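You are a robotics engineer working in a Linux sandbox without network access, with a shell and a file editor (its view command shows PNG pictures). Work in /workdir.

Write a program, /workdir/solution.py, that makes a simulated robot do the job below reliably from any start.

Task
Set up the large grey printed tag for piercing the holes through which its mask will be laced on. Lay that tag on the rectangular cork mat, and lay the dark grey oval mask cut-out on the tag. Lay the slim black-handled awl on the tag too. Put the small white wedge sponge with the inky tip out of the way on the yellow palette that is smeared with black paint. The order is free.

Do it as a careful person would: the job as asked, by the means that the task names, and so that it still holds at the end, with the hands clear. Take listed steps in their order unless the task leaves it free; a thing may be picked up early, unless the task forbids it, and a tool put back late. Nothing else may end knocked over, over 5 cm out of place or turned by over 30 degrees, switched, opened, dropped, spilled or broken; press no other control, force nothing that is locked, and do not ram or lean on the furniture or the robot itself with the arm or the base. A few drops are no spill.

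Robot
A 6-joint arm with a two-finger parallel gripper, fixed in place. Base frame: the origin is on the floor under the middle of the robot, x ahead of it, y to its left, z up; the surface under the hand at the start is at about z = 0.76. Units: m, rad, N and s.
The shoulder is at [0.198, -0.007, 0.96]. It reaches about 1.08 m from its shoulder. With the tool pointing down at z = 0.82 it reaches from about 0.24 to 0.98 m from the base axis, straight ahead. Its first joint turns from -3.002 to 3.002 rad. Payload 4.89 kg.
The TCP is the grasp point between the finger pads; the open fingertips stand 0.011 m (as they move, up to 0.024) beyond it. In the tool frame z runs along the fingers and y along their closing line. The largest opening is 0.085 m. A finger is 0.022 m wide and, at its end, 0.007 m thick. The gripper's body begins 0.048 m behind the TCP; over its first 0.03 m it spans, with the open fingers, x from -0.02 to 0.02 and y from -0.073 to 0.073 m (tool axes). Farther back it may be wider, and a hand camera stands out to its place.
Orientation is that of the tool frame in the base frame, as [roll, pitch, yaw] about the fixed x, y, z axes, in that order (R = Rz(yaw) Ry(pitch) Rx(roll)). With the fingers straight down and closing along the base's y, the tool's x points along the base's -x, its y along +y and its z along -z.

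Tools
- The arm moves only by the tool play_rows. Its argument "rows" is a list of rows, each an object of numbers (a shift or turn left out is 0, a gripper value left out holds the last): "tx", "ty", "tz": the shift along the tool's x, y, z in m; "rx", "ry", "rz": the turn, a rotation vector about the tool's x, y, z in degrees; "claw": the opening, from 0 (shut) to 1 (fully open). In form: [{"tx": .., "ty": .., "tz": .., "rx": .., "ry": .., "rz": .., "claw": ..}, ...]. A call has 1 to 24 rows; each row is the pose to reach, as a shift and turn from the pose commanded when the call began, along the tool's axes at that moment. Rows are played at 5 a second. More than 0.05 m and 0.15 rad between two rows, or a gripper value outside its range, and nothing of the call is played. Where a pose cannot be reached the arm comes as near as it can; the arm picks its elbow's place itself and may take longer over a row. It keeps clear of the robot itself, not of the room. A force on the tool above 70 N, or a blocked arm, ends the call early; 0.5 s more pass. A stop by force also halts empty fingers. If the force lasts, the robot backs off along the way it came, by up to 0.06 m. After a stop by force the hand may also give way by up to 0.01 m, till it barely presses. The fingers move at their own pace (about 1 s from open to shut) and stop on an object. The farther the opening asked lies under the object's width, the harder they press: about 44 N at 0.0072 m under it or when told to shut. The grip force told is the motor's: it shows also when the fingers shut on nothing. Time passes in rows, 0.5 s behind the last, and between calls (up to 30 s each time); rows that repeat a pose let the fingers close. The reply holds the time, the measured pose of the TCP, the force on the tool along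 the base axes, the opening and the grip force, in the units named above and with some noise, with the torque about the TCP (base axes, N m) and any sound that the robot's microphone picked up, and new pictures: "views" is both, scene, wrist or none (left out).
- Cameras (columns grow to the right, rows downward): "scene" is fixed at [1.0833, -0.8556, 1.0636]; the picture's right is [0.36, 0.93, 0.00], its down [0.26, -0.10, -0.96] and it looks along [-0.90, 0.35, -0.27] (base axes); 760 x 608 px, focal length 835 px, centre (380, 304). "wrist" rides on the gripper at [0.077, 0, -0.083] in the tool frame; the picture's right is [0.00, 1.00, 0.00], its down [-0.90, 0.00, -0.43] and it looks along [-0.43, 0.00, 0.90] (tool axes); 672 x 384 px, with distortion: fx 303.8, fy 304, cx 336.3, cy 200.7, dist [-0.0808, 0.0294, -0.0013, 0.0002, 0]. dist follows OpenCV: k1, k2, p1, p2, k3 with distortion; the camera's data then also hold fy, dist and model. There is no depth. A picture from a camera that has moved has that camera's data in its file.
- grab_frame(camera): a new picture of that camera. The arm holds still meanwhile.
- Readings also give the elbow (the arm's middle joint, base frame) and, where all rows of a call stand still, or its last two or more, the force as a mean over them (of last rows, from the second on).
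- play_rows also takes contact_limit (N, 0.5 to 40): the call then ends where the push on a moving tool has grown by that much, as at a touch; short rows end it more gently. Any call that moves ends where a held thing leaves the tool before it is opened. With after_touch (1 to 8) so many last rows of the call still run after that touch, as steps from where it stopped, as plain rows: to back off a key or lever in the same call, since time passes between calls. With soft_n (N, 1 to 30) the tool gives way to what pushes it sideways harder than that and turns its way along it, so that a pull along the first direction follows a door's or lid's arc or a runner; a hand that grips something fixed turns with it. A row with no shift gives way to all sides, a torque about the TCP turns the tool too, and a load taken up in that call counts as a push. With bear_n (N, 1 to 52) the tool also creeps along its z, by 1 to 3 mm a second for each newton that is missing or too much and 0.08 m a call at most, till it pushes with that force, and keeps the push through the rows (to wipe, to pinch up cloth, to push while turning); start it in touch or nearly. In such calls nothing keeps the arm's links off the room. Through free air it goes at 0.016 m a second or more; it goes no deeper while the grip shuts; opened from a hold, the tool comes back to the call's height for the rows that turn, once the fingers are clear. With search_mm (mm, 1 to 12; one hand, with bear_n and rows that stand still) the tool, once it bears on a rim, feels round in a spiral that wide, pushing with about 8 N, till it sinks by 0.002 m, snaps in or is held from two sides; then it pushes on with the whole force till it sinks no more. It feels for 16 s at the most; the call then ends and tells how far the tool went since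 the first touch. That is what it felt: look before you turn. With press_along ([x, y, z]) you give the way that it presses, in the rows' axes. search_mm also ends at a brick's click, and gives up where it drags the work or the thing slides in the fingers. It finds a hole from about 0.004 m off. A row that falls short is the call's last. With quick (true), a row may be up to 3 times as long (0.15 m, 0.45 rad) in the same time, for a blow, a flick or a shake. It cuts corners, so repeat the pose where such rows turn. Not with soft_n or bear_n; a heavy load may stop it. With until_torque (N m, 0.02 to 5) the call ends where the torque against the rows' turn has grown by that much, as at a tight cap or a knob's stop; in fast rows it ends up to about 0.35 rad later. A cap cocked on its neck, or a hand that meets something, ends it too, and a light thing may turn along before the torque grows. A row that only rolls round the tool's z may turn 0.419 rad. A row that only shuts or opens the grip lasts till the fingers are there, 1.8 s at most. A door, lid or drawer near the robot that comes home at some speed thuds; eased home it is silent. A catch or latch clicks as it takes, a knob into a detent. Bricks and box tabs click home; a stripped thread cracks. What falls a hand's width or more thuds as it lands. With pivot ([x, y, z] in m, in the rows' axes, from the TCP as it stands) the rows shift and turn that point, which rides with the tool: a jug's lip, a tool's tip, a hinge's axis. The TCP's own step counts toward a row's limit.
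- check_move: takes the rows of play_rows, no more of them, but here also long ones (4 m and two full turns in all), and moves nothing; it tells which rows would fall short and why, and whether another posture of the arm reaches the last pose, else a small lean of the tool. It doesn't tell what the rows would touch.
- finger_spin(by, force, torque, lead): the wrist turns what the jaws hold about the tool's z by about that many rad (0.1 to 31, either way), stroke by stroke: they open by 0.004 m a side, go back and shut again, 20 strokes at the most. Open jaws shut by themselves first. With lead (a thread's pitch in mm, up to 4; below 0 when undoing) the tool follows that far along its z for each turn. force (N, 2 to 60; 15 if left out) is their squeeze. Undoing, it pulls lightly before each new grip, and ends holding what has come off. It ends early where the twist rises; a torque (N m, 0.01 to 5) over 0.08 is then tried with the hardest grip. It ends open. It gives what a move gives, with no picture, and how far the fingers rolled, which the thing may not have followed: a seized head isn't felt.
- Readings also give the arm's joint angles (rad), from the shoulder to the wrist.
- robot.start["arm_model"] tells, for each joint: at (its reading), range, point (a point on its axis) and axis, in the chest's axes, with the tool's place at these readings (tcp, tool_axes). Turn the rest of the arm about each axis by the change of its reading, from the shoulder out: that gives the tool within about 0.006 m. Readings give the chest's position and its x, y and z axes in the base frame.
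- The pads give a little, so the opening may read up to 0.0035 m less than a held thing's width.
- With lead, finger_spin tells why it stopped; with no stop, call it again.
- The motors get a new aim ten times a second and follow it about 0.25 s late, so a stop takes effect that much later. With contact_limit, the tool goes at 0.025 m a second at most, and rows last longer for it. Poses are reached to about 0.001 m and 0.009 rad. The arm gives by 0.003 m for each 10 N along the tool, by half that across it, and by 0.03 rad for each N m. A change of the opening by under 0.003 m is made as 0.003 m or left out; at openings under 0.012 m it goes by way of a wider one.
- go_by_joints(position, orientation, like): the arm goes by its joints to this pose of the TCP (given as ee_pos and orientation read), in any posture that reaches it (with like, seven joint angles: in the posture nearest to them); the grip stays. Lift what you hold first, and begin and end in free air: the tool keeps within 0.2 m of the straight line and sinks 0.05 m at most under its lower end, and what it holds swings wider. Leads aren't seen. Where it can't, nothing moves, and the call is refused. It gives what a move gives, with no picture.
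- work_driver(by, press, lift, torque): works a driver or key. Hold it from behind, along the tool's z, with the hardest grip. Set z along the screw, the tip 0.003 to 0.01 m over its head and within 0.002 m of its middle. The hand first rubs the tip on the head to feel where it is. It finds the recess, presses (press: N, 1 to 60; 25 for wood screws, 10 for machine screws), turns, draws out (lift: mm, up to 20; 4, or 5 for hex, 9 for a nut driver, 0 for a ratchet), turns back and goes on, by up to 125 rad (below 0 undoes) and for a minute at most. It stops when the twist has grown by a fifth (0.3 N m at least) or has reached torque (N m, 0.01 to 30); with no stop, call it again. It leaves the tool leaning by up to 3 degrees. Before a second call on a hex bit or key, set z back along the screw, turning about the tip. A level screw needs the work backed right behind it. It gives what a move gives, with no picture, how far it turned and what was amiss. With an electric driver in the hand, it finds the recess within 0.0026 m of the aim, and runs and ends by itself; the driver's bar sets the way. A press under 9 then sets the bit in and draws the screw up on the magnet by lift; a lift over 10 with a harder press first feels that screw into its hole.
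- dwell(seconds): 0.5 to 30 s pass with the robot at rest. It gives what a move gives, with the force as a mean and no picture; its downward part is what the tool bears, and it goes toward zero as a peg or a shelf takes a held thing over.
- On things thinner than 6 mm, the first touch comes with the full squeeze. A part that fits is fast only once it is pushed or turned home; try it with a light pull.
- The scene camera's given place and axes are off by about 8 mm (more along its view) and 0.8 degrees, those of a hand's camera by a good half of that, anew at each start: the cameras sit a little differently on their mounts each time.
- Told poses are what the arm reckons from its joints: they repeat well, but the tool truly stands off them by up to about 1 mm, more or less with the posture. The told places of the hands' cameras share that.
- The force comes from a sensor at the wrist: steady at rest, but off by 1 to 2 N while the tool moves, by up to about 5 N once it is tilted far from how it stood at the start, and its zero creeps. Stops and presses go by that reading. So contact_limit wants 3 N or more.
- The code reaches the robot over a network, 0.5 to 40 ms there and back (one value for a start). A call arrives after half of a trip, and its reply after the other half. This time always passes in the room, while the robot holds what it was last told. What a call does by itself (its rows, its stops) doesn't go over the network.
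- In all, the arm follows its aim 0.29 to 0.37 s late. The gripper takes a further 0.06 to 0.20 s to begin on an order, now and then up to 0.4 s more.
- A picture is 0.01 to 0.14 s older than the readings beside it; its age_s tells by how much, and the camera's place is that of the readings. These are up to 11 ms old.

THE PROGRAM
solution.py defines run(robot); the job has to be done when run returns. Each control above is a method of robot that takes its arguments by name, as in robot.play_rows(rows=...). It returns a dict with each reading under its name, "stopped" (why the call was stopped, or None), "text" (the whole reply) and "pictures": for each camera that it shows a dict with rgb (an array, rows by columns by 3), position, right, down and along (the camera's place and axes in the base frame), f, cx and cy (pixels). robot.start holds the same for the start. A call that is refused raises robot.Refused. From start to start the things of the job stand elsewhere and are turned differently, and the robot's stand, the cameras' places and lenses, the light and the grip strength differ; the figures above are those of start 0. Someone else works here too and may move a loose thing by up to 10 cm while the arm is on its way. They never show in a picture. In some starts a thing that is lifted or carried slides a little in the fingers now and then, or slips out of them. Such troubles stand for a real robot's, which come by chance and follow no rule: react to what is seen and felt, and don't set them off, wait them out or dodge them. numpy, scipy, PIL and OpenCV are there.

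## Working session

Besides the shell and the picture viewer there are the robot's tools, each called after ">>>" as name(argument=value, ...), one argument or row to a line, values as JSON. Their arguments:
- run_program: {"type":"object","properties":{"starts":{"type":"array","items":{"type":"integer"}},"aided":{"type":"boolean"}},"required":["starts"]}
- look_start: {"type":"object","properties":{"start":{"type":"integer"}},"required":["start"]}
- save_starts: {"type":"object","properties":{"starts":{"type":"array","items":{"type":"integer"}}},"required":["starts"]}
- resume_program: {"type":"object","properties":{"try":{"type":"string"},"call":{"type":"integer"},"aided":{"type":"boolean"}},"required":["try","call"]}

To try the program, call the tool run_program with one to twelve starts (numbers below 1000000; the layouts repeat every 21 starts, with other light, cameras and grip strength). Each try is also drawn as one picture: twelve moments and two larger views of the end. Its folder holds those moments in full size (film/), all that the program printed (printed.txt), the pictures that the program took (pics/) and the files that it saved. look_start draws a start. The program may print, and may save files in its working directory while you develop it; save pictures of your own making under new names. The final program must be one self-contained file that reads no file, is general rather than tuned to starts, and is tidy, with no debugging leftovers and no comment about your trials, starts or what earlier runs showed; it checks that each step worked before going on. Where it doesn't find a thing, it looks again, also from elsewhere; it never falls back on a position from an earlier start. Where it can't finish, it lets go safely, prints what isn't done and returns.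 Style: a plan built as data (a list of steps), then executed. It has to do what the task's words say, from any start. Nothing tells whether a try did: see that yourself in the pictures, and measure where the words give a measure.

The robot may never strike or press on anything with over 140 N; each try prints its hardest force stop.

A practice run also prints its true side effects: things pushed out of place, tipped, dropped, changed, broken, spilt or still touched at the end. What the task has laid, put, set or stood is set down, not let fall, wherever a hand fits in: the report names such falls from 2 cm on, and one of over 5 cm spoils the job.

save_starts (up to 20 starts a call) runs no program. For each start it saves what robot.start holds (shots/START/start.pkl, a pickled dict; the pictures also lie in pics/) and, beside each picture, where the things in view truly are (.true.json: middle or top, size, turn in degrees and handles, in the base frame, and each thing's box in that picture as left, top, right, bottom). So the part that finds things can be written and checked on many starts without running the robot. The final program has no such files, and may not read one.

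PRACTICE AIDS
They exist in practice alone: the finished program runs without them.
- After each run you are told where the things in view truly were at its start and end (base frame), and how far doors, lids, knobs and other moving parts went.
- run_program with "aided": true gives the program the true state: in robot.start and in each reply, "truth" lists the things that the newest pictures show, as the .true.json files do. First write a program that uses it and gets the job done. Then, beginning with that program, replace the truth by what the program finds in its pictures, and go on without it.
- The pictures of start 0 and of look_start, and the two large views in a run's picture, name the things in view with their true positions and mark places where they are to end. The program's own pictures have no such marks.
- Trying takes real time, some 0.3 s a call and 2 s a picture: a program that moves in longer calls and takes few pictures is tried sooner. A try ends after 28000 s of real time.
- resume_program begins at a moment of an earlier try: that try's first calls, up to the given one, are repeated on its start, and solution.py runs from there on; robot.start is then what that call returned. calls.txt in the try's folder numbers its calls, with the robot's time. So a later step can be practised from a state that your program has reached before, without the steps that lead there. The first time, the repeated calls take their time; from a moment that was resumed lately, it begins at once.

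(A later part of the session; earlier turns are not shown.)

>>> run_program(
  starts=[231,232,233,234,235,236,237,238,239,240,241,242],
)

```text
start 231: the program ran to its end; ended at 425 s after 150 calls; force stops 0; side effects: none; picture: runs/057_start231/film.png
truly, at the start (base frame, m): printed tag middle [0.42, -0.517, 0.761], turned -137.0 degrees; cork piercing mat top [0.665, -0.615, 0.768], turned -135.0 degrees; mask cut-out middle [0.424, -0.665, 0.804], turned -135.0 degrees; awl middle [0.159, -0.488, 0.767], turned 4.0 degrees; wedge sponge middle [0.23, -0.588, 0.767]; paint palette middle [0.3, -0.761, 0.765], turned -135.0 degrees; leaf stencil middle [0.52, -0.366, 0.761], its own corners [[0.53, -0.233, 0.761], [0.413, -0.285, 0.761], [0.509, -0.499, 0.76], [0.626, -0.447, 0.761]], 100% lying open; painted sheet middle [0.537, -0.284, 0.76], its own corners [[0.517, -0.165, 0.76], [0.418, -0.264, 0.76], [0.558, -0.404, 0.761], [0.657, -0.305, 0.76]], 100% lying open; short eyelash yarn middle [0.327, -0.628, 0.761]; brick stencil middle [0.598, -0.444, 0.76], its own corners [[0.597, -0.37, 0.76], [0.546, -0.391, 0.76], [0.598, -0.519, 0.76], [0.649, -0.498, 0.76]], 100% lying open; lid middle [0.648, -0.454, 0.818], turned 15.0 degrees; small glue bottle middle [0.639, -0.368, 0.768], turned -66.0 degrees; thread spool middle [0.424, -0.665, 0.782], turned -135.0 degrees; coffee mug middle [0.223, -0.712, 0.81], turned -127.0 degrees; shallow paint pot middle [0.645, -0.405, 0.768], turned -135.0 degrees; medium jar middle [0.648, -0.454, 0.79], turned 15.0 degrees
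truly, at the end (base frame, m): printed tag middle [0.668, -0.618, 0.769], turned -44.0 degrees; cork piercing mat top [0.665, -0.615, 0.768], turned -135.0 degrees; mask cut-out middle [0.674, -0.631, 0.77], turned 136.0 degrees; awl middle [0.653, -0.59, 0.776], turned 46.0 degrees; wedge sponge middle [0.295, -0.751, 0.775]; paint palette middle [0.3, -0.761, 0.765], turned -135.0 degrees; punch lever middle [0.55, -0.733, 0.826], turned to -0.0 degrees (shut 0.0, open 24.0); cork piercing mat middle [0.665, -0.615, 0.764], turned -135.0 degrees; lever punch middle [0.543, -0.727, 0.782], turned -135.0 degrees; lid middle [0.648, -0.454, 0.818], turned 15.0 degrees; thread spool middle [0.422, -0.662, 0.782], turned -135.0 degrees; medium jar middle [0.648, -0.454, 0.79], turned 15.0 degrees; brick stencil middle [0.598, -0.444, 0.76], its own corners [[0.597, -0.37, 0.76], [0.546, -0.391, 0.76], [0.598, -0.519, 0.76], [0.649, -0.498, 0.76]], 100% lying open; shallow paint pot middle [0.645, -0.405, 0.768], turned -135.0 degrees; black lacing cord middle [0.456, -0.873, 0.761]; cord offcut middle [0.339, -0.701, 0.761]
truly, parts that move: rubber roller turns from 0 (shut) to 360 (open) degrees: -0 at the start, -0 to -0 on the way, -0 at the end; binder clip handle turns from 0 (shut) to 32 (open) degrees: -0 at the start, -0 to -0 on the way, -0 at the end; punch lever turns from 0 (shut) to 24 (open) degrees: -0 at the start, -0 to -0 on the way, -0 at the end; punch pin slides from 0 (shut) to 6 (open) mm: -0 at the start, -0 to -0 on the way, -0 at the end

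start 232: the program ran to its end; ended at 475 s after 170 calls; force stops 0; side effects: none; picture: runs/057_start232/film.png
truly, at the start (base frame, m): printed tag middle [0.42, -0.517, 0.761], turned -137.0 degrees; cork piercing mat top [0.665, -0.615, 0.768], turned -135.0 degrees; mask cut-out middle [0.424, -0.665, 0.804], turned -135.0 degrees; awl middle [0.177, -0.501, 0.767], turned -168.0 degrees; wedge sponge middle [0.23, -0.588, 0.767]; paint palette middle [0.3, -0.761, 0.765], turned -135.0 degrees; painted sheet middle [0.537, -0.284, 0.76], its own corners [[0.517, -0.165, 0.76], [0.418, -0.264, 0.76], [0.558, -0.404, 0.761], [0.657, -0.305, 0.76]], 100% lying open; leaf stencil middle [0.52, -0.366, 0.761], its own corners [[0.53, -0.233, 0.761], [0.413, -0.285, 0.761], [0.509, -0.499, 0.76], [0.626, -0.447, 0.761]], 100% lying open; elastic offcut middle [0.607, -0.367, 0.761]; small glue bottle middle [0.639, -0.368, 0.768], turned -66.0 degrees; lid middle [0.648, -0.454, 0.818], turned 15.0 degrees; brick stencil middle [0.598, -0.444, 0.76], its own corners [[0.597, -0.37, 0.76], [0.546, -0.391, 0.76], [0.598, -0.519, 0.76], [0.649, -0.498, 0.76]], 100% lying open; shallow paint pot middle [0.645, -0.405, 0.768], turned -135.0 degrees; medium jar middle [0.648, -0.454, 0.79], turned 15.0 degrees; gel plate middle [0.735, -0.212, 0.766], turned -135.0 degrees; thread spool middle [0.424, -0.665, 0.782], turned -135.0 degrees
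truly, at the end (base frame, m): printed tag middle [0.67, -0.618, 0.769], turned -44.0 degrees; cork piercing mat top [0.665, -0.616, 0.768], turned -135.0 degrees; mask cut-out middle [0.676, -0.632, 0.77], turned 151.0 degrees; awl middle [0.641, -0.605, 0.776], turned -134.0 degrees; wedge sponge middle [0.303, -0.752, 0.775]; paint palette middle [0.3, -0.761, 0.765], turned -135.0 degrees; punch lever middle [0.55, -0.733, 0.826], turned to -0.0 degrees (shut 0.0, open 24.0); cork piercing mat middle [0.665, -0.616, 0.764], turned -135.0 degrees; lever punch middle [0.543, -0.727, 0.782], turned -135.0 degrees; lid middle [0.648, -0.454, 0.818], turned 15.0 degrees; thread spool middle [0.422, -0.662, 0.782], turned -135.0 degrees; medium jar middle [0.648, -0.454, 0.79], turned 15.0 degrees; brick stencil middle [0.598, -0.444, 0.76], its own corners [[0.597, -0.37, 0.76], [0.546, -0.391, 0.76], [0.598, -0.519, 0.76], [0.649, -0.498, 0.76]], 100% lying open; shallow paint pot middle [0.645, -0.405, 0.768], turned -135.0 degrees; black lacing cord middle [0.456, -0.873, 0.761]; small glue bottle middle [0.639, -0.368, 0.768], turned -66.0 degrees
truly, parts that move: rubber roller turns from 0 (shut) to 360 (open) degrees: -0 at the start, -0 to -0 on the way, -0 at the end; punch lever turns from 0 (shut) to 24 (open) degrees: -0 at the start, -0 to -0 on the way, -0 at the end; punch pin slides from 0 (shut) to 6 (open) mm: -0 at the start, -0 to -0 on the way, -0 at the end

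start 233: the program ran to its end; ended at 412 s after 149 calls; force stops 0; side effects: none; picture: runs/057_start233/film.png
truly, at the start (base frame, m): printed tag middle [0.49, -0.517, 0.761], turned -137.0 degrees; cork piercing mat top [0.735, -0.615, 0.768], turned -135.0 degrees; mask cut-out middle [0.495, -0.665, 0.804], turned -135.0 degrees; awl middle [0.27, -0.519, 0.767], turned 65.0 degrees; wedge sponge middle [0.301, -0.588, 0.767]; paint palette middle [0.371, -0.761, 0.765], turned -135.0 degrees; painted sheet middle [0.608, -0.284, 0.76], its own corners [[0.588, -0.165, 0.76], [0.489, -0.264, 0.76], [0.629, -0.404, 0.761], [0.728, -0.305, 0.76]], 100% lying open; leaf stencil middle [0.59, -0.366, 0.761], its own corners [[0.6, -0.233, 0.761], [0.484, -0.285, 0.761], [0.58, -0.499, 0.76], [0.697, -0.447, 0.761]], 100% lying open; small glue bottle middle [0.709, -0.368, 0.768], turned -66.0 degrees; lid middle [0.718, -0.454, 0.818], turned 15.0 degrees; brick stencil middle [0.668, -0.444, 0.76], its own corners [[0.668, -0.37, 0.76], [0.617, -0.391, 0.76], [0.669, -0.519, 0.76], [0.72, -0.498, 0.76]], 100% lying open; shallow paint pot middle [0.716, -0.405, 0.768], turned -135.0 degrees; medium jar middle [0.718, -0.454, 0.79], turned 15.0 degrees
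truly, at the end (base frame, m): printed tag middle [0.739, -0.618, 0.769], turned -44.0 degrees; cork piercing mat top [0.736, -0.616, 0.768], turned -135.0 degrees; mask cut-out middle [0.756, -0.623, 0.77], turned -59.0 degrees; awl middle [0.725, -0.589, 0.776], turned 46.0 degrees; wedge sponge middle [0.374, -0.751, 0.775]; paint palette middle [0.371, -0.761, 0.765], turned -135.0 degrees; lid middle [0.718, -0.454, 0.818], turned 15.0 degrees; cork piercing mat middle [0.736, -0.616, 0.764], turned -135.0 degrees; punch lever middle [0.62, -0.733, 0.826], turned to -0.0 degrees (shut 0.0, open 24.0); medium jar middle [0.718, -0.454, 0.79], turned 15.0 degrees; punch pin middle [0.585, -0.698, 0.787], slid to -0.0 (shut 0.0, open 0.006); lever punch middle [0.614, -0.727, 0.782], turned -135.0 degrees; brick stencil middle [0.668, -0.444, 0.76], its own corners [[0.668, -0.37, 0.76], [0.617, -0.391, 0.76], [0.669, -0.519, 0.76], [0.72, -0.498, 0.76]], 100% lying open; shallow paint pot middle [0.716, -0.405, 0.768], turned -135.0 degrees; thread spool middle [0.493, -0.663, 0.782], turned -135.0 degrees; small glue bottle middle [0.709, -0.368, 0.768], turned -66.0 degrees
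truly, parts that move: rubber roller turns from 0 (shut) to 360 (open) degrees: -0 at the start, -0 to -0 on the way, -0 at the end; punch lever turns from 0 (shut) to 24 (open) degrees: -0 at the start, -0 to -0 on the way, -0 at the end; punch pin slides from 0 (shut) to 6 (open) mm: -0 at the start, -0 to -0 on the way, -0 at the end; binder clip handle turns from 0 (shut) to 32 (open) degrees: -0 at the start, -0 to -0 on the way, -0 at the end

start 234: the program ran to its end; ended at 747 s after 287 calls; force stops 0; side effects: none; picture: runs/057_start234/film.png
truly, at the start (base frame, m): printed tag middle [0.42, -0.517, 0.761], turned -137.0 degrees; cork piercing mat top [0.665, -0.615, 0.768], turned -135.0 degrees; mask cut-out middle [0.424, -0.665, 0.804], turned -135.0 degrees; awl middle [0.161, -0.486, 0.767], turned 72.0 degrees; wedge sponge middle [0.23, -0.588, 0.767]; paint palette middle [0.3, -0.761, 0.765], turned -135.0 degrees; ink roller middle [0.041, -0.647, 0.77], turned -135.0 degrees; rubber roller middle [0.073, -0.679, 0.777], turned to -0.0 degrees (shut 0.0, open 360.0); coffee mug middle [0.223, -0.712, 0.81], turned -127.0 degrees; short eyelash yarn middle [0.327, -0.628, 0.761]; computer mouse middle [0.106, -0.76, 0.773], turned -135.0 degrees; plastic spatula middle [0.238, -0.765, 0.764], turned -135.0 degrees; cord offcut middle [0.339, -0.701, 0.761]; plastic cup middle [0.183, -0.821, 0.797], turned -135.0 degrees; long eyelash yarn middle [0.338, -0.733, 0.761]; thread spool middle [0.424, -0.665, 0.782], turned -135.0 degrees
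truly, at the end (base frame, m): printed tag middle [0.665, -0.629, 0.769], turned -49.0 degrees; cork piercing mat top [0.664, -0.614, 0.768], turned -135.0 degrees; mask cut-out middle [0.681, -0.64, 0.77], turned -58.0 degrees; awl middle [0.654, -0.604, 0.776], turned 42.0 degrees; wedge sponge middle [0.303, -0.752, 0.775]; paint palette middle [0.3, -0.761, 0.765], turned -135.0 degrees; lid middle [0.648, -0.454, 0.818], turned 15.0 degrees; cork piercing mat middle [0.664, -0.614, 0.764], turned -135.0 degrees; medium jar middle [0.648, -0.454, 0.79], turned 15.0 degrees; punch lever middle [0.55, -0.733, 0.826], turned to -0.0 degrees (shut 0.0, open 24.0); brick stencil middle [0.598, -0.444, 0.76], its own corners [[0.597, -0.37, 0.76], [0.546, -0.391, 0.76], [0.598, -0.519, 0.76], [0.649, -0.498, 0.76]], 100% lying open; shallow paint pot middle [0.645, -0.405, 0.768], turned -135.0 degrees; small glue bottle middle [0.639, -0.368, 0.768], turned -66.0 degrees; punch pin middle [0.514, -0.698, 0.787], slid to -0.0 (shut 0.0, open 0.006); lever punch middle [0.543, -0.727, 0.782], turned -135.0 degrees; elastic offcut middle [0.607, -0.367, 0.761]
truly, parts that move: rubber roller turns from 0 (shut) to 360 (open) degrees: -0 at the start, -0 to -0 on the way, -0 at the end; binder clip handle turns from 0 (shut) to 32 (open) degrees: -0 at the start, -0 to -0 on the way, -0 at the end; punch lever turns from 0 (shut) to 24 (open) degrees: -0 at the start, -0 to -0 on the way, -0 at the end; punch pin slides from 0 (shut) to 6 (open) mm: -0 at the start, -0 to -0 on the way, -0 at the end
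Setback while trying to lay the mask on the tag: stopped in row 9: the held thing left the tool; the commanded pose is now the measured one
Setback while trying to lay the awl on the tag: the awl was taken off its middle

start 235: the program ran to its end; ended at 386 s after 139 calls; force stops 0; side effects: none; picture: runs/057_start235/film.png
truly, at the start (base frame, m): printed tag middle [0.42, -0.517, 0.761], turned -137.0 degrees; cork piercing mat top [0.665, -0.615, 0.768], turned -135.0 degrees; mask cut-out middle [0.424, -0.665, 0.804], turned -135.0 degrees; awl middle [0.151, -0.5, 0.767], turned -118.0 degrees; wedge sponge middle [0.23, -0.588, 0.767]; paint palette middle [0.3, -0.761, 0.765], turned -135.0 degrees; painted sheet middle [0.537, -0.284, 0.76], its own corners [[0.517, -0.165, 0.76], [0.418, -0.264, 0.76], [0.558, -0.404, 0.761], [0.657, -0.305, 0.76]], 100% lying open; leaf stencil middle [0.52, -0.366, 0.761], its own corners [[0.53, -0.233, 0.761], [0.413, -0.285, 0.761], [0.509, -0.499, 0.76], [0.626, -0.447, 0.761]], 100% lying open; elastic offcut middle [0.607, -0.367, 0.761]; small glue bottle middle [0.639, -0.368, 0.768], turned -66.0 degrees; gel plate middle [0.735, -0.212, 0.766], turned -135.0 degrees; rubber stamp middle [0.778, -0.071, 0.799], turned -45.0 degrees; shallow paint pot middle [0.645, -0.405, 0.768], turned -135.0 degrees; brick stencil middle [0.598, -0.444, 0.76], its own corners [[0.597, -0.37, 0.76], [0.546, -0.391, 0.76], [0.598, -0.519, 0.76], [0.649, -0.498, 0.76]], 100% lying open; lid middle [0.648, -0.454, 0.818], turned 15.0 degrees; medium jar middle [0.648, -0.454, 0.79], turned 15.0 degrees
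truly, at the end (base frame, m): printed tag middle [0.668, -0.618, 0.769], turned -43.0 degrees; cork piercing mat top [0.665, -0.616, 0.768], turned -135.0 degrees; mask cut-out middle [0.674, -0.633, 0.77], turned 152.0 degrees; awl middle [0.64, -0.605, 0.776], turned -133.0 degrees; wedge sponge middle [0.295, -0.752, 0.775]; paint palette middle [0.3, -0.761, 0.765], turned -135.0 degrees; punch lever middle [0.55, -0.733, 0.826], turned to -0.0 degrees (shut 0.0, open 24.0); punch pin middle [0.514, -0.698, 0.787], slid to -0.0 (shut 0.0, open 0.006); cork piercing mat middle [0.665, -0.616, 0.764], turned -135.0 degrees; lever punch middle [0.543, -0.727, 0.782], turned -135.0 degrees; lid middle [0.648, -0.454, 0.818], turned 15.0 degrees; thread spool middle [0.422, -0.662, 0.782], turned -135.0 degrees; medium jar middle [0.648, -0.454, 0.79], turned 15.0 degrees; brick stencil middle [0.598, -0.444, 0.76], its own corners [[0.597, -0.37, 0.76], [0.546, -0.391, 0.76], [0.598, -0.519, 0.76], [0.649, -0.498, 0.76]], 100% lying open; shallow paint pot middle [0.645, -0.405, 0.768], turned -135.0 degrees; small glue bottle middle [0.639, -0.368, 0.768], turned -66.0 degrees
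truly, parts that move: rubber roller turns from 0 (shut) to 360 (open) degrees: -0 at the start, -0 to -0 on the way, -0 at the end; punch pin slides from 0 (shut) to 6 (open) mm: -0 at the start, -0 to -0 on the way, -0 at the end; punch lever turns from 0 (shut) to 24 (open) degrees: -0 at the start, -0 to -0 on the way, -0 at the end; binder clip handle turns from 0 (shut) to 32 (open) degrees: -0 at the start, -0 to -0 on the way, -0 at the end

start 236: the program ran to its end; ended at 420 s after 151 calls; force stops 0; side effects: none; picture: runs/057_start236/film.png
truly, at the start (base frame, m): printed tag middle [0.42, -0.517, 0.761], turned -137.0 degrees; cork piercing mat top [0.665, -0.615, 0.768], turned -135.0 degrees; mask cut-out middle [0.424, -0.665, 0.804], turned -135.0 degrees; awl middle [0.121, -0.589, 0.767], turned -69.0 degrees; wedge sponge middle [0.23, -0.588, 0.767]; paint palette middle [0.3, -0.761, 0.765], turned -135.0 degrees; leaf stencil middle [0.52, -0.366, 0.761], its own corners [[0.53, -0.233, 0.761], [0.413, -0.285, 0.761], [0.509, -0.499, 0.76], [0.626, -0.447, 0.761]], 100% lying open; painted sheet middle [0.537, -0.284, 0.76], its own corners [[0.517, -0.165, 0.76], [0.418, -0.264, 0.76], [0.558, -0.404, 0.761], [0.657, -0.305, 0.76]], 100% lying open; elastic offcut middle [0.607, -0.367, 0.761]; brick stencil middle [0.598, -0.444, 0.76], its own corners [[0.597, -0.37, 0.76], [0.546, -0.391, 0.76], [0.598, -0.519, 0.76], [0.649, -0.498, 0.76]], 100% lying open; lid middle [0.648, -0.454, 0.818], turned 15.0 degrees; small glue bottle middle [0.639, -0.368, 0.768], turned -66.0 degrees; short eyelash yarn middle [0.327, -0.628, 0.761]; medium jar middle [0.648, -0.454, 0.79], turned 15.0 degrees; shallow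 paint pot middle [0.645, -0.405, 0.768], turned -135.0 degrees; thread spool middle [0.424, -0.665, 0.782], turned -135.0 degrees
truly, at the end (base frame, m): printed tag middle [0.667, -0.623, 0.769], turned -47.0 degrees; cork piercing mat top [0.666, -0.615, 0.768], turned -135.0 degrees; mask cut-out middle [0.673, -0.639, 0.77], turned 134.0 degrees; awl middle [0.654, -0.597, 0.776], turned 44.0 degrees; wedge sponge middle [0.304, -0.752, 0.775]; paint palette middle [0.3, -0.761, 0.765], turned -135.0 degrees; punch lever middle [0.55, -0.733, 0.826], turned to -0.0 degrees (shut 0.0, open 24.0); cork piercing mat middle [0.666, -0.615, 0.764], turned -135.0 degrees; punch pin middle [0.514, -0.698, 0.787], slid to -0.0 (shut 0.0, open 0.006); lever punch middle [0.543, -0.727, 0.782], turned -135.0 degrees; lid middle [0.648, -0.454, 0.818], turned 15.0 degrees; thread spool middle [0.422, -0.662, 0.782], turned -135.0 degrees; medium jar middle [0.648, -0.454, 0.79], turned 15.0 degrees; brick stencil middle [0.598, -0.444, 0.76], its own corners [[0.597, -0.37, 0.76], [0.546, -0.391, 0.76], [0.598, -0.519, 0.76], [0.649, -0.498, 0.76]], 100% lying open; shallow paint pot middle [0.645, -0.405, 0.768], turned -135.0 degrees; black lacing cord middle [0.456, -0.873, 0.761]
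truly, parts that move: rubber roller turns from 0 (shut) to 360 (open) degrees: -0 at the start, -0 to -0 on the way, -0 at the end; punch lever turns from 0 (shut) to 24 (open) degrees: -0 at the start, -0 to -0 on the way, -0 at the end; punch pin slides from 0 (shut) to 6 (open) mm: -0 at the start, -0 to -0 on the way, -0 at the end

start 237: the program ran to its end; ended at 402 s after 149 calls; force stops 0; side effects: none; picture: runs/057_start237/film.png
truly, at the start (base frame, m): printed tag middle [0.455, -0.482, 0.761], turned -137.0 degrees; cork piercing mat top [0.7, -0.58, 0.768], turned -135.0 degrees; mask cut-out middle [0.46, -0.629, 0.804], turned -135.0 degrees; awl middle [0.196, -0.468, 0.767], turned 33.0 degrees; wedge sponge middle [0.265, -0.553, 0.767]; paint palette middle [0.336, -0.726, 0.765], turned -135.0 degrees; ink roller middle [0.076, -0.612, 0.77], turned -135.0 degrees; rubber roller middle [0.108, -0.644, 0.777], turned to -0.0 degrees (shut 0.0, open 360.0); coffee mug middle [0.258, -0.677, 0.81], turned -127.0 degrees; computer mouse middle [0.141, -0.725, 0.773], turned -135.0 degrees; short eyelash yarn middle [0.362, -0.593, 0.761]; plastic spatula middle [0.274, -0.73, 0.764], turned -135.0 degrees; plastic cup middle [0.218, -0.786, 0.797], turned -135.0 degrees
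truly, at the end (base frame, m): printed tag middle [0.704, -0.586, 0.769], turned -46.0 degrees; cork piercing mat top [0.701, -0.581, 0.768], turned -135.0 degrees; mask cut-out middle [0.709, -0.601, 0.77], turned 149.0 degrees; awl middle [0.691, -0.555, 0.776], turned 44.0 degrees; wedge sponge middle [0.33, -0.715, 0.775]; paint palette middle [0.336, -0.726, 0.765], turned -135.0 degrees; lid middle [0.683, -0.419, 0.818], turned 15.0 degrees; cork piercing mat middle [0.701, -0.581, 0.764], turned -135.0 degrees; medium jar middle [0.683, -0.419, 0.79], turned 15.0 degrees; punch lever middle [0.585, -0.698, 0.826], turned to -0.0 degrees (shut 0.0, open 24.0); brick stencil middle [0.633, -0.409, 0.76], its own corners [[0.633, -0.335, 0.76], [0.582, -0.355, 0.76], [0.633, -0.483, 0.76], [0.684, -0.463, 0.76]], 100% lying open; shallow paint pot middle [0.68, -0.37, 0.768], turned -135.0 degrees; punch pin middle [0.549, -0.663, 0.787], slid to -0.0 (shut 0.0, open 0.006); small glue bottle middle [0.674, -0.332, 0.768], turned -66.0 degrees; lever punch middle [0.578, -0.692, 0.782], turned -135.0 degrees; blank tag middle [0.894, -0.329, 0.761], turned -135.0 degrees
truly, parts that move: rubber roller turns from 0 (shut) to 360 (open) degrees: -0 at the start, -0 to -0 on the way, -0 at the end; punch lever turns from 0 (shut) to 24 (open) degrees: -0 at the start, -0 to -0 on the way, -0 at the end; punch pin slides from 0 (shut) to 6 (open) mm: -0 at the start, -0 to -0 on the way, -0 at the end; binder clip handle turns from 0 (shut) to 32 (open) degrees: -0 at the start, -0 to -0 on the way, -0 at the end

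start 238: the program ran to its end; ended at 503 s after 179 calls; force stops 0; side effects: none; picture: runs/057_start238/film.png
truly, at the start (base frame, m): printed tag middle [0.42, -0.517, 0.761], turned -137.0 degrees; cork piercing mat top [0.665, -0.615, 0.768], turned -135.0 degrees; mask cut-out middle [0.424, -0.665, 0.804], turned -135.0 degrees; awl middle [0.189, -0.462, 0.767], turned -121.0 degrees; wedge sponge middle [0.23, -0.588, 0.767]; paint palette middle [0.3, -0.761, 0.765], turned -135.0 degrees; glue stick cap middle [0.849, -0.141, 0.84], turned -135.0 degrees; gel plate middle [0.735, -0.212, 0.766], turned -135.0 degrees; rubber stamp middle [0.778, -0.071, 0.799], turned -45.0 degrees; painted sheet middle [0.537, -0.284, 0.76], its own corners [[0.517, -0.165, 0.76], [0.418, -0.264, 0.76], [0.558, -0.404, 0.761], [0.657, -0.305, 0.76]], 100% lying open; glue stick middle [0.849, -0.141, 0.803], turned -135.0 degrees; small glue bottle middle [0.639, -0.368, 0.768], turned -66.0 degrees; elastic offcut middle [0.607, -0.367, 0.761]; leaf stencil middle [0.52, -0.366, 0.761], its own corners [[0.53, -0.233, 0.761], [0.413, -0.285, 0.761], [0.509, -0.499, 0.76], [0.626, -0.447, 0.761]], 100% lying open; lid middle [0.648, -0.454, 0.818], turned 15.0 degrees; shallow paint pot middle [0.645, -0.405, 0.768], turned -135.0 degrees
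truly, at the end (base frame, m): printed tag middle [0.668, -0.62, 0.769], turned -46.0 degrees; cork piercing mat top [0.665, -0.616, 0.768], turned -135.0 degrees; mask cut-out middle [0.673, -0.634, 0.77], turned 149.0 degrees; awl middle [0.655, -0.591, 0.776], turned 44.0 degrees; wedge sponge middle [0.303, -0.752, 0.775]; paint palette middle [0.3, -0.761, 0.765], turned -135.0 degrees; punch lever middle [0.55, -0.733, 0.826], turned to -0.0 degrees (shut 0.0, open 24.0); cork piercing mat middle [0.665, -0.616, 0.764], turned -135.0 degrees; lever punch middle [0.543, -0.727, 0.782], turned -135.0 degrees; lid middle [0.648, -0.454, 0.818], turned 15.0 degrees; thread spool middle [0.421, -0.662, 0.782], turned -135.0 degrees; medium jar middle [0.648, -0.454, 0.79], turned 15.0 degrees; brick stencil middle [0.598, -0.444, 0.76], its own corners [[0.597, -0.37, 0.76], [0.546, -0.391, 0.76], [0.598, -0.519, 0.76], [0.649, -0.498, 0.76]], 100% lying open; shallow paint pot middle [0.645, -0.405, 0.768], turned -135.0 degrees; black lacing cord middle [0.456, -0.873, 0.761]; small glue bottle middle [0.639, -0.368, 0.768], turned -66.0 degrees
truly, parts that move: rubber roller turns from 0 (shut) to 360 (open) degrees: -0 at the start, -0 to -0 on the way, -0 at the end; punch lever turns from 0 (shut) to 24 (open) degrees: -0 at the start, -0 to -0 on the way, -0 at the end; binder clip handle turns from 0 (shut) to 32 (open) degrees: -0 at the start, -0 to -0 on the way, -0 at the end; punch pin slides from 0 (shut) to 6 (open) mm: -0 at the start, -0 to -0 on the way, -0 at the end
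Setback while trying to lay the awl on the tag: stopped in row 23: the held thing left the tool; the commanded pose is now the measured one

start 239: the program ran to its end; ended at 470 s after 166 calls; force stops 0; side effects: none; picture: runs/057_start239/film.png
truly, at the start (base frame, m): printed tag middle [0.49, -0.517, 0.761], turned -137.0 degrees; cork piercing mat top [0.735, -0.615, 0.768], turned -135.0 degrees; mask cut-out middle [0.495, -0.665, 0.804], turned -135.0 degrees; awl middle [0.257, -0.443, 0.767], turned 60.0 degrees; wedge sponge middle [0.301, -0.588, 0.767]; paint palette middle [0.371, -0.761, 0.765], turned -135.0 degrees; coffee mug middle [0.293, -0.712, 0.81], turned -127.0 degrees; short eyelash yarn middle [0.398, -0.628, 0.761]; ink roller middle [0.112, -0.647, 0.77], turned -135.0 degrees; rubber roller middle [0.144, -0.679, 0.777], turned to -0.0 degrees (shut 0.0, open 360.0); leaf stencil middle [0.59, -0.366, 0.761], its own corners [[0.6, -0.233, 0.761], [0.484, -0.285, 0.761], [0.58, -0.499, 0.76], [0.697, -0.447, 0.761]], 100% lying open; cord offcut middle [0.41, -0.701, 0.761]; thread spool middle [0.495, -0.665, 0.782], turned -135.0 degrees
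truly, at the end (base frame, m): printed tag middle [0.736, -0.627, 0.769], turned -49.0 degrees; cork piercing mat top [0.737, -0.615, 0.768], turned -135.0 degrees; mask cut-out middle [0.751, -0.633, 0.77], turned -64.0 degrees; awl middle [0.724, -0.597, 0.776], turned 42.0 degrees; wedge sponge middle [0.373, -0.752, 0.775]; paint palette middle [0.371, -0.761, 0.765], turned -135.0 degrees; lid middle [0.718, -0.454, 0.818], turned 15.0 degrees; cork piercing mat middle [0.737, -0.615, 0.764], turned -135.0 degrees; punch lever middle [0.62, -0.733, 0.826], turned to -0.0 degrees (shut 0.0, open 24.0); medium jar middle [0.718, -0.454, 0.79], turned 15.0 degrees; lever punch middle [0.614, -0.727, 0.782], turned -135.0 degrees; brick stencil middle [0.668, -0.444, 0.76], its own corners [[0.668, -0.37, 0.76], [0.617, -0.391, 0.76], [0.669, -0.519, 0.76], [0.72, -0.498, 0.76]], 100% lying open; shallow paint pot middle [0.716, -0.405, 0.768], turned -135.0 degrees; thread spool middle [0.493, -0.663, 0.782], turned -135.0 degrees; small glue bottle middle [0.709, -0.368, 0.768], turned -66.0 degrees; leaf stencil middle [0.59, -0.366, 0.761], its own corners [[0.6, -0.233, 0.761], [0.484, -0.285, 0.761], [0.58, -0.499, 0.76], [0.697, -0.447, 0.761]], 100% lying open
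truly, parts that move: rubber roller turns from 0 (shut) to 360 (open) degrees: -0 at the start, -0 to -0 on the way, -0 at the end; punch lever turns from 0 (shut) to 24 (open) degrees: -0 at the start, -0 to -0 on the way, -0 at the end; binder clip handle turns from 0 (shut) to 32 (open) degrees: -0 at the start, -0 to -0 on the way, -0 at the end

start 240: the program ran to its end; ended at 913 s after 383 calls; force stops 2, the hardest at 70 N; side effects: leaf stencil was pushed out of place; picture: runs/057_start240/film.png
truly, at the start (base frame, m): printed tag middle [0.526, -0.482, 0.761], turned -137.0 degrees; cork piercing mat top [0.771, -0.58, 0.768], turned -135.0 degrees; mask cut-out middle [0.53, -0.629, 0.804], turned -135.0 degrees; awl middle [0.361, -0.45, 0.767], turned 112.0 degrees; wedge sponge middle [0.336, -0.553, 0.767]; paint palette middle [0.406, -0.725, 0.765], turned -135.0 degrees; ink roller middle [0.147, -0.611, 0.77], turned -135.0 degrees; rubber roller middle [0.179, -0.643, 0.777], turned to -0.0 degrees (shut 0.0, open 360.0); coffee mug middle [0.329, -0.677, 0.81], turned -127.0 degrees; computer mouse middle [0.212, -0.725, 0.773], turned -135.0 degrees; plastic cup middle [0.289, -0.786, 0.797], turned -135.0 degrees; plastic spatula middle [0.345, -0.73, 0.764], turned -135.0 degrees; short eyelash yarn middle [0.433, -0.593, 0.761]; marker pen middle [0.077, -0.867, 0.769], turned 35.0 degrees; rinse jar middle [0.351, -0.823, 0.813], turned -135.0 degrees; plastic card middle [0.398, -0.752, 0.767], turned -135.0 degrees
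truly, at the end (base frame, m): printed tag middle [0.778, -0.598, 0.769], turned -50.0 degrees; cork piercing mat top [0.771, -0.58, 0.768], turned -135.0 degrees; mask cut-out middle [0.53, -0.629, 0.804], turned -135.0 degrees; awl middle [0.373, -0.484, 0.767], turned 141.0 degrees; wedge sponge middle [0.408, -0.717, 0.775]; paint palette middle [0.406, -0.725, 0.765], turned -135.0 degrees; long eyelash yarn middle [0.444, -0.697, 0.761]; plastic card middle [0.398, -0.752, 0.767], turned -135.0 degrees; cord offcut middle [0.445, -0.666, 0.761]; coffee mug middle [0.329, -0.677, 0.81], turned -127.0 degrees; thread spool middle [0.53, -0.629, 0.782], turned -135.0 degrees; rinse jar middle [0.351, -0.823, 0.813], turned -135.0 degrees; plastic spatula middle [0.345, -0.73, 0.764], turned -135.0 degrees; punch lever middle [0.656, -0.698, 0.826], turned to -0.0 degrees (shut 0.0, open 24.0); short eyelash yarn middle [0.433, -0.593, 0.761]; punch pin middle [0.62, -0.662, 0.787], slid to -0.0 (shut 0.0, open 0.006)
truly, parts that move: rubber roller turns from 0 (shut) to 360 (open) degrees: -0 at the start, -0 to -0 on the way, -0 at the end; punch pin slides from 0 (shut) to 6 (open) mm: -0 at the start, -0 to -0 on the way, -0 at the end; punch lever turns from 0 (shut) to 24 (open) degrees: -0 at the start, -0 to -0 on the way, -0 at the end; binder clip handle turns from 0 (shut) to 32 (open) degrees: -0 at the start, -0 to -0 on the way, -0 at the end
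Setback while trying to lay the tag on the mat: stopped in row 13: the held thing left the tool; the commanded pose is now the measured one
Setback while trying to lay the tag on the mat: stopped in row 4: the force on the tool passed its limit at 70 N (the readings are from after the stop); the commanded pose is now the measured one
Setback while trying to lay the tag on the mat: stopped in row 3: the force on the tool passed its limit at 70 N (the readings are from after the stop); the commanded pose is now the measured one
Setback while trying to lay the tag on the mat: the mat is nowhere to be seen
Setback while trying to lay the tag on the mat: the mat is nowhere to be seen
Setback while trying to lay the tag on the mat: the mat is nowhere to be seen
Setback while trying to lay the tag on the mat: the mat is nowhere to be seen
Setback while trying to lay the tag on the mat: the mat is nowhere to be seen
Not done: lay the tag on the mat (the mat is nowhere to be seen).
Not done: lay the mask on the tag (its support is not in place).
Not done: lay the awl on the tag (its support is not in place).

start 241: the program ran to its end; ended at 435 s after 153 calls; force stops 0; side effects: none; picture: runs/057_start241/film.png
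truly, at the start (base frame, m): printed tag middle [0.455, -0.482, 0.761], turned -137.0 degrees; cork piercing mat top [0.7, -0.58, 0.768], turned -135.0 degrees; mask cut-out middle [0.46, -0.629, 0.804], turned -135.0 degrees; awl middle [0.212, -0.438, 0.767], turned -101.0 degrees; wedge sponge middle [0.265, -0.553, 0.767]; paint palette middle [0.336, -0.725, 0.765], turned -135.0 degrees; lid middle [0.683, -0.419, 0.818], turned 15.0 degrees; leaf stencil middle [0.555, -0.331, 0.761], its own corners [[0.565, -0.197, 0.761], [0.448, -0.25, 0.761], [0.545, -0.464, 0.76], [0.661, -0.412, 0.761]], 100% lying open; brick stencil middle [0.633, -0.409, 0.76], its own corners [[0.633, -0.335, 0.76], [0.582, -0.355, 0.76], [0.633, -0.483, 0.76], [0.684, -0.463, 0.76]], 100% lying open; medium jar middle [0.683, -0.419, 0.79], turned 15.0 degrees; thread spool middle [0.46, -0.629, 0.782], turned -135.0 degrees; painted sheet middle [0.573, -0.249, 0.76], its own corners [[0.552, -0.129, 0.76], [0.453, -0.228, 0.76], [0.593, -0.368, 0.761], [0.692, -0.269, 0.76]], 100% lying open; shallow paint pot middle [0.68, -0.37, 0.768], turned -135.0 degrees; small glue bottle middle [0.674, -0.332, 0.768], turned -66.0 degrees; short eyelash yarn middle [0.362, -0.593, 0.761]; punch pin middle [0.55, -0.662, 0.787], slid to -0.0 (shut 0.0, open 0.006)
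truly, at the end (base frame, m): printed tag middle [0.704, -0.582, 0.769], turned -45.0 degrees; cork piercing mat top [0.7, -0.58, 0.768], turned -135.0 degrees; mask cut-out middle [0.72, -0.589, 0.77], turned -60.0 degrees; awl middle [0.678, -0.572, 0.776], turned -135.0 degrees; wedge sponge middle [0.337, -0.717, 0.775]; paint palette middle [0.336, -0.725, 0.765], turned -135.0 degrees; lid middle [0.683, -0.419, 0.818], turned 15.0 degrees; cork piercing mat middle [0.7, -0.58, 0.764], turned -135.0 degrees; medium jar middle [0.683, -0.419, 0.79], turned 15.0 degrees; punch lever middle [0.585, -0.698, 0.826], turned to -0.0 degrees (shut 0.0, open 24.0); brick stencil middle [0.633, -0.409, 0.76], its own corners [[0.633, -0.335, 0.76], [0.582, -0.355, 0.76], [0.633, -0.483, 0.76], [0.684, -0.463, 0.76]], 100% lying open; shallow paint pot middle [0.68, -0.37, 0.768], turned -135.0 degrees; punch pin middle [0.55, -0.662, 0.787], slid to -0.0 (shut 0.0, open 0.006); small glue bottle middle [0.674, -0.332, 0.768], turned -66.0 degrees; lever punch middle [0.579, -0.691, 0.782], turned -135.0 degrees; blank tag middle [0.895, -0.329, 0.761], turned -135.0 degrees
truly, parts that move: punch pin slides from 0 (shut) to 6 (open) mm: -0 at the start, -0 to -0 on the way, -0 at the end; rubber roller turns from 0 (shut) to 360 (open) degrees: -0 at the start, -0 to -0 on the way, -0 at the end; punch lever turns from 0 (shut) to 24 (open) degrees: -0 at the start, -0 to -0 on the way, -0 at the end; binder clip handle turns from 0 (shut) to 32 (open) degrees: -0 at the start, -0 to -0 on the way, -0 at the end

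start 242: the program ran to its end; ended at 448 s after 155 calls; force stops 0; side effects: none; picture: runs/057_start242/film.png
truly, at the start (base frame, m): printed tag middle [0.526, -0.552, 0.761], turned -137.0 degrees; cork piercing mat top [0.771, -0.65, 0.768], turned -135.0 degrees; mask cut-out middle [0.53, -0.7, 0.804], turned -135.0 degrees; awl middle [0.287, -0.574, 0.767], turned -116.0 degrees; wedge sponge middle [0.336, -0.623, 0.767]; paint palette middle [0.406, -0.796, 0.765], turned -135.0 degrees; leaf stencil middle [0.626, -0.401, 0.761], its own corners [[0.636, -0.268, 0.761], [0.519, -0.32, 0.761], [0.615, -0.535, 0.76], [0.732, -0.482, 0.761]], 100% lying open; painted sheet middle [0.644, -0.319, 0.76], its own corners [[0.623, -0.2, 0.76], [0.524, -0.299, 0.76], [0.664, -0.439, 0.761], [0.763, -0.34, 0.76]], 100% lying open; short eyelash yarn middle [0.433, -0.664, 0.761]; brick stencil middle [0.704, -0.48, 0.76], its own corners [[0.704, -0.405, 0.76], [0.653, -0.426, 0.76], [0.704, -0.554, 0.76], [0.755, -0.533, 0.76]], 100% lying open; elastic offcut middle [0.713, -0.402, 0.761]; lid middle [0.754, -0.49, 0.818], turned 15.0 degrees; thread spool middle [0.53, -0.7, 0.782], turned -135.0 degrees; small glue bottle middle [0.745, -0.403, 0.768], turned -66.0 degrees; medium jar middle [0.754, -0.49, 0.79], turned 15.0 degrees; shallow paint pot middle [0.751, -0.441, 0.768], turned -135.0 degrees
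truly, at the end (base frame, m): printed tag middle [0.776, -0.653, 0.769], turned -45.0 degrees; cork piercing mat top [0.771, -0.651, 0.768], turned -135.0 degrees; mask cut-out middle [0.794, -0.659, 0.77], turned -75.0 degrees; awl middle [0.749, -0.64, 0.776], turned -135.0 degrees; wedge sponge middle [0.41, -0.787, 0.775]; paint palette middle [0.406, -0.796, 0.765], turned -135.0 degrees; lid middle [0.754, -0.49, 0.818], turned 15.0 degrees; cork piercing mat middle [0.771, -0.651, 0.764], turned -135.0 degrees; punch lever middle [0.656, -0.769, 0.826], turned to -0.0 degrees (shut 0.0, open 24.0); medium jar middle [0.754, -0.49, 0.79], turned 15.0 degrees; punch pin middle [0.62, -0.733, 0.787], slid to -0.0 (shut 0.0, open 0.006); brick stencil middle [0.704, -0.48, 0.76], its own corners [[0.704, -0.405, 0.76], [0.653, -0.426, 0.76], [0.704, -0.554, 0.76], [0.755, -0.533, 0.76]], 100% lying open; lever punch middle [0.649, -0.762, 0.782], turned -135.0 degrees; shallow paint pot middle [0.751, -0.441, 0.768], turned -135.0 degrees; thread spool middle [0.528, -0.697, 0.782], turned -135.0 degrees; small glue bottle middle [0.745, -0.403, 0.768], turned -66.0 degrees
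truly, parts that move: rubber roller turns from 0 (shut) to 360 (open) degrees: -0 at the start, -0 to -0 on the way, -0 at the end; punch pin slides from 0 (shut) to 6 (open) mm: -0 at the start, -0 to -0 on the way, -0 at the end; punch lever turns from 0 (shut) to 24 (open) degrees: -0 at the start, -0 to -0 on the way, -0 at the end; binder clip handle turns from 0 (shut) to 32 (open) degrees: -0 at the start, -0 to -0 on the way, -0 at the end
```

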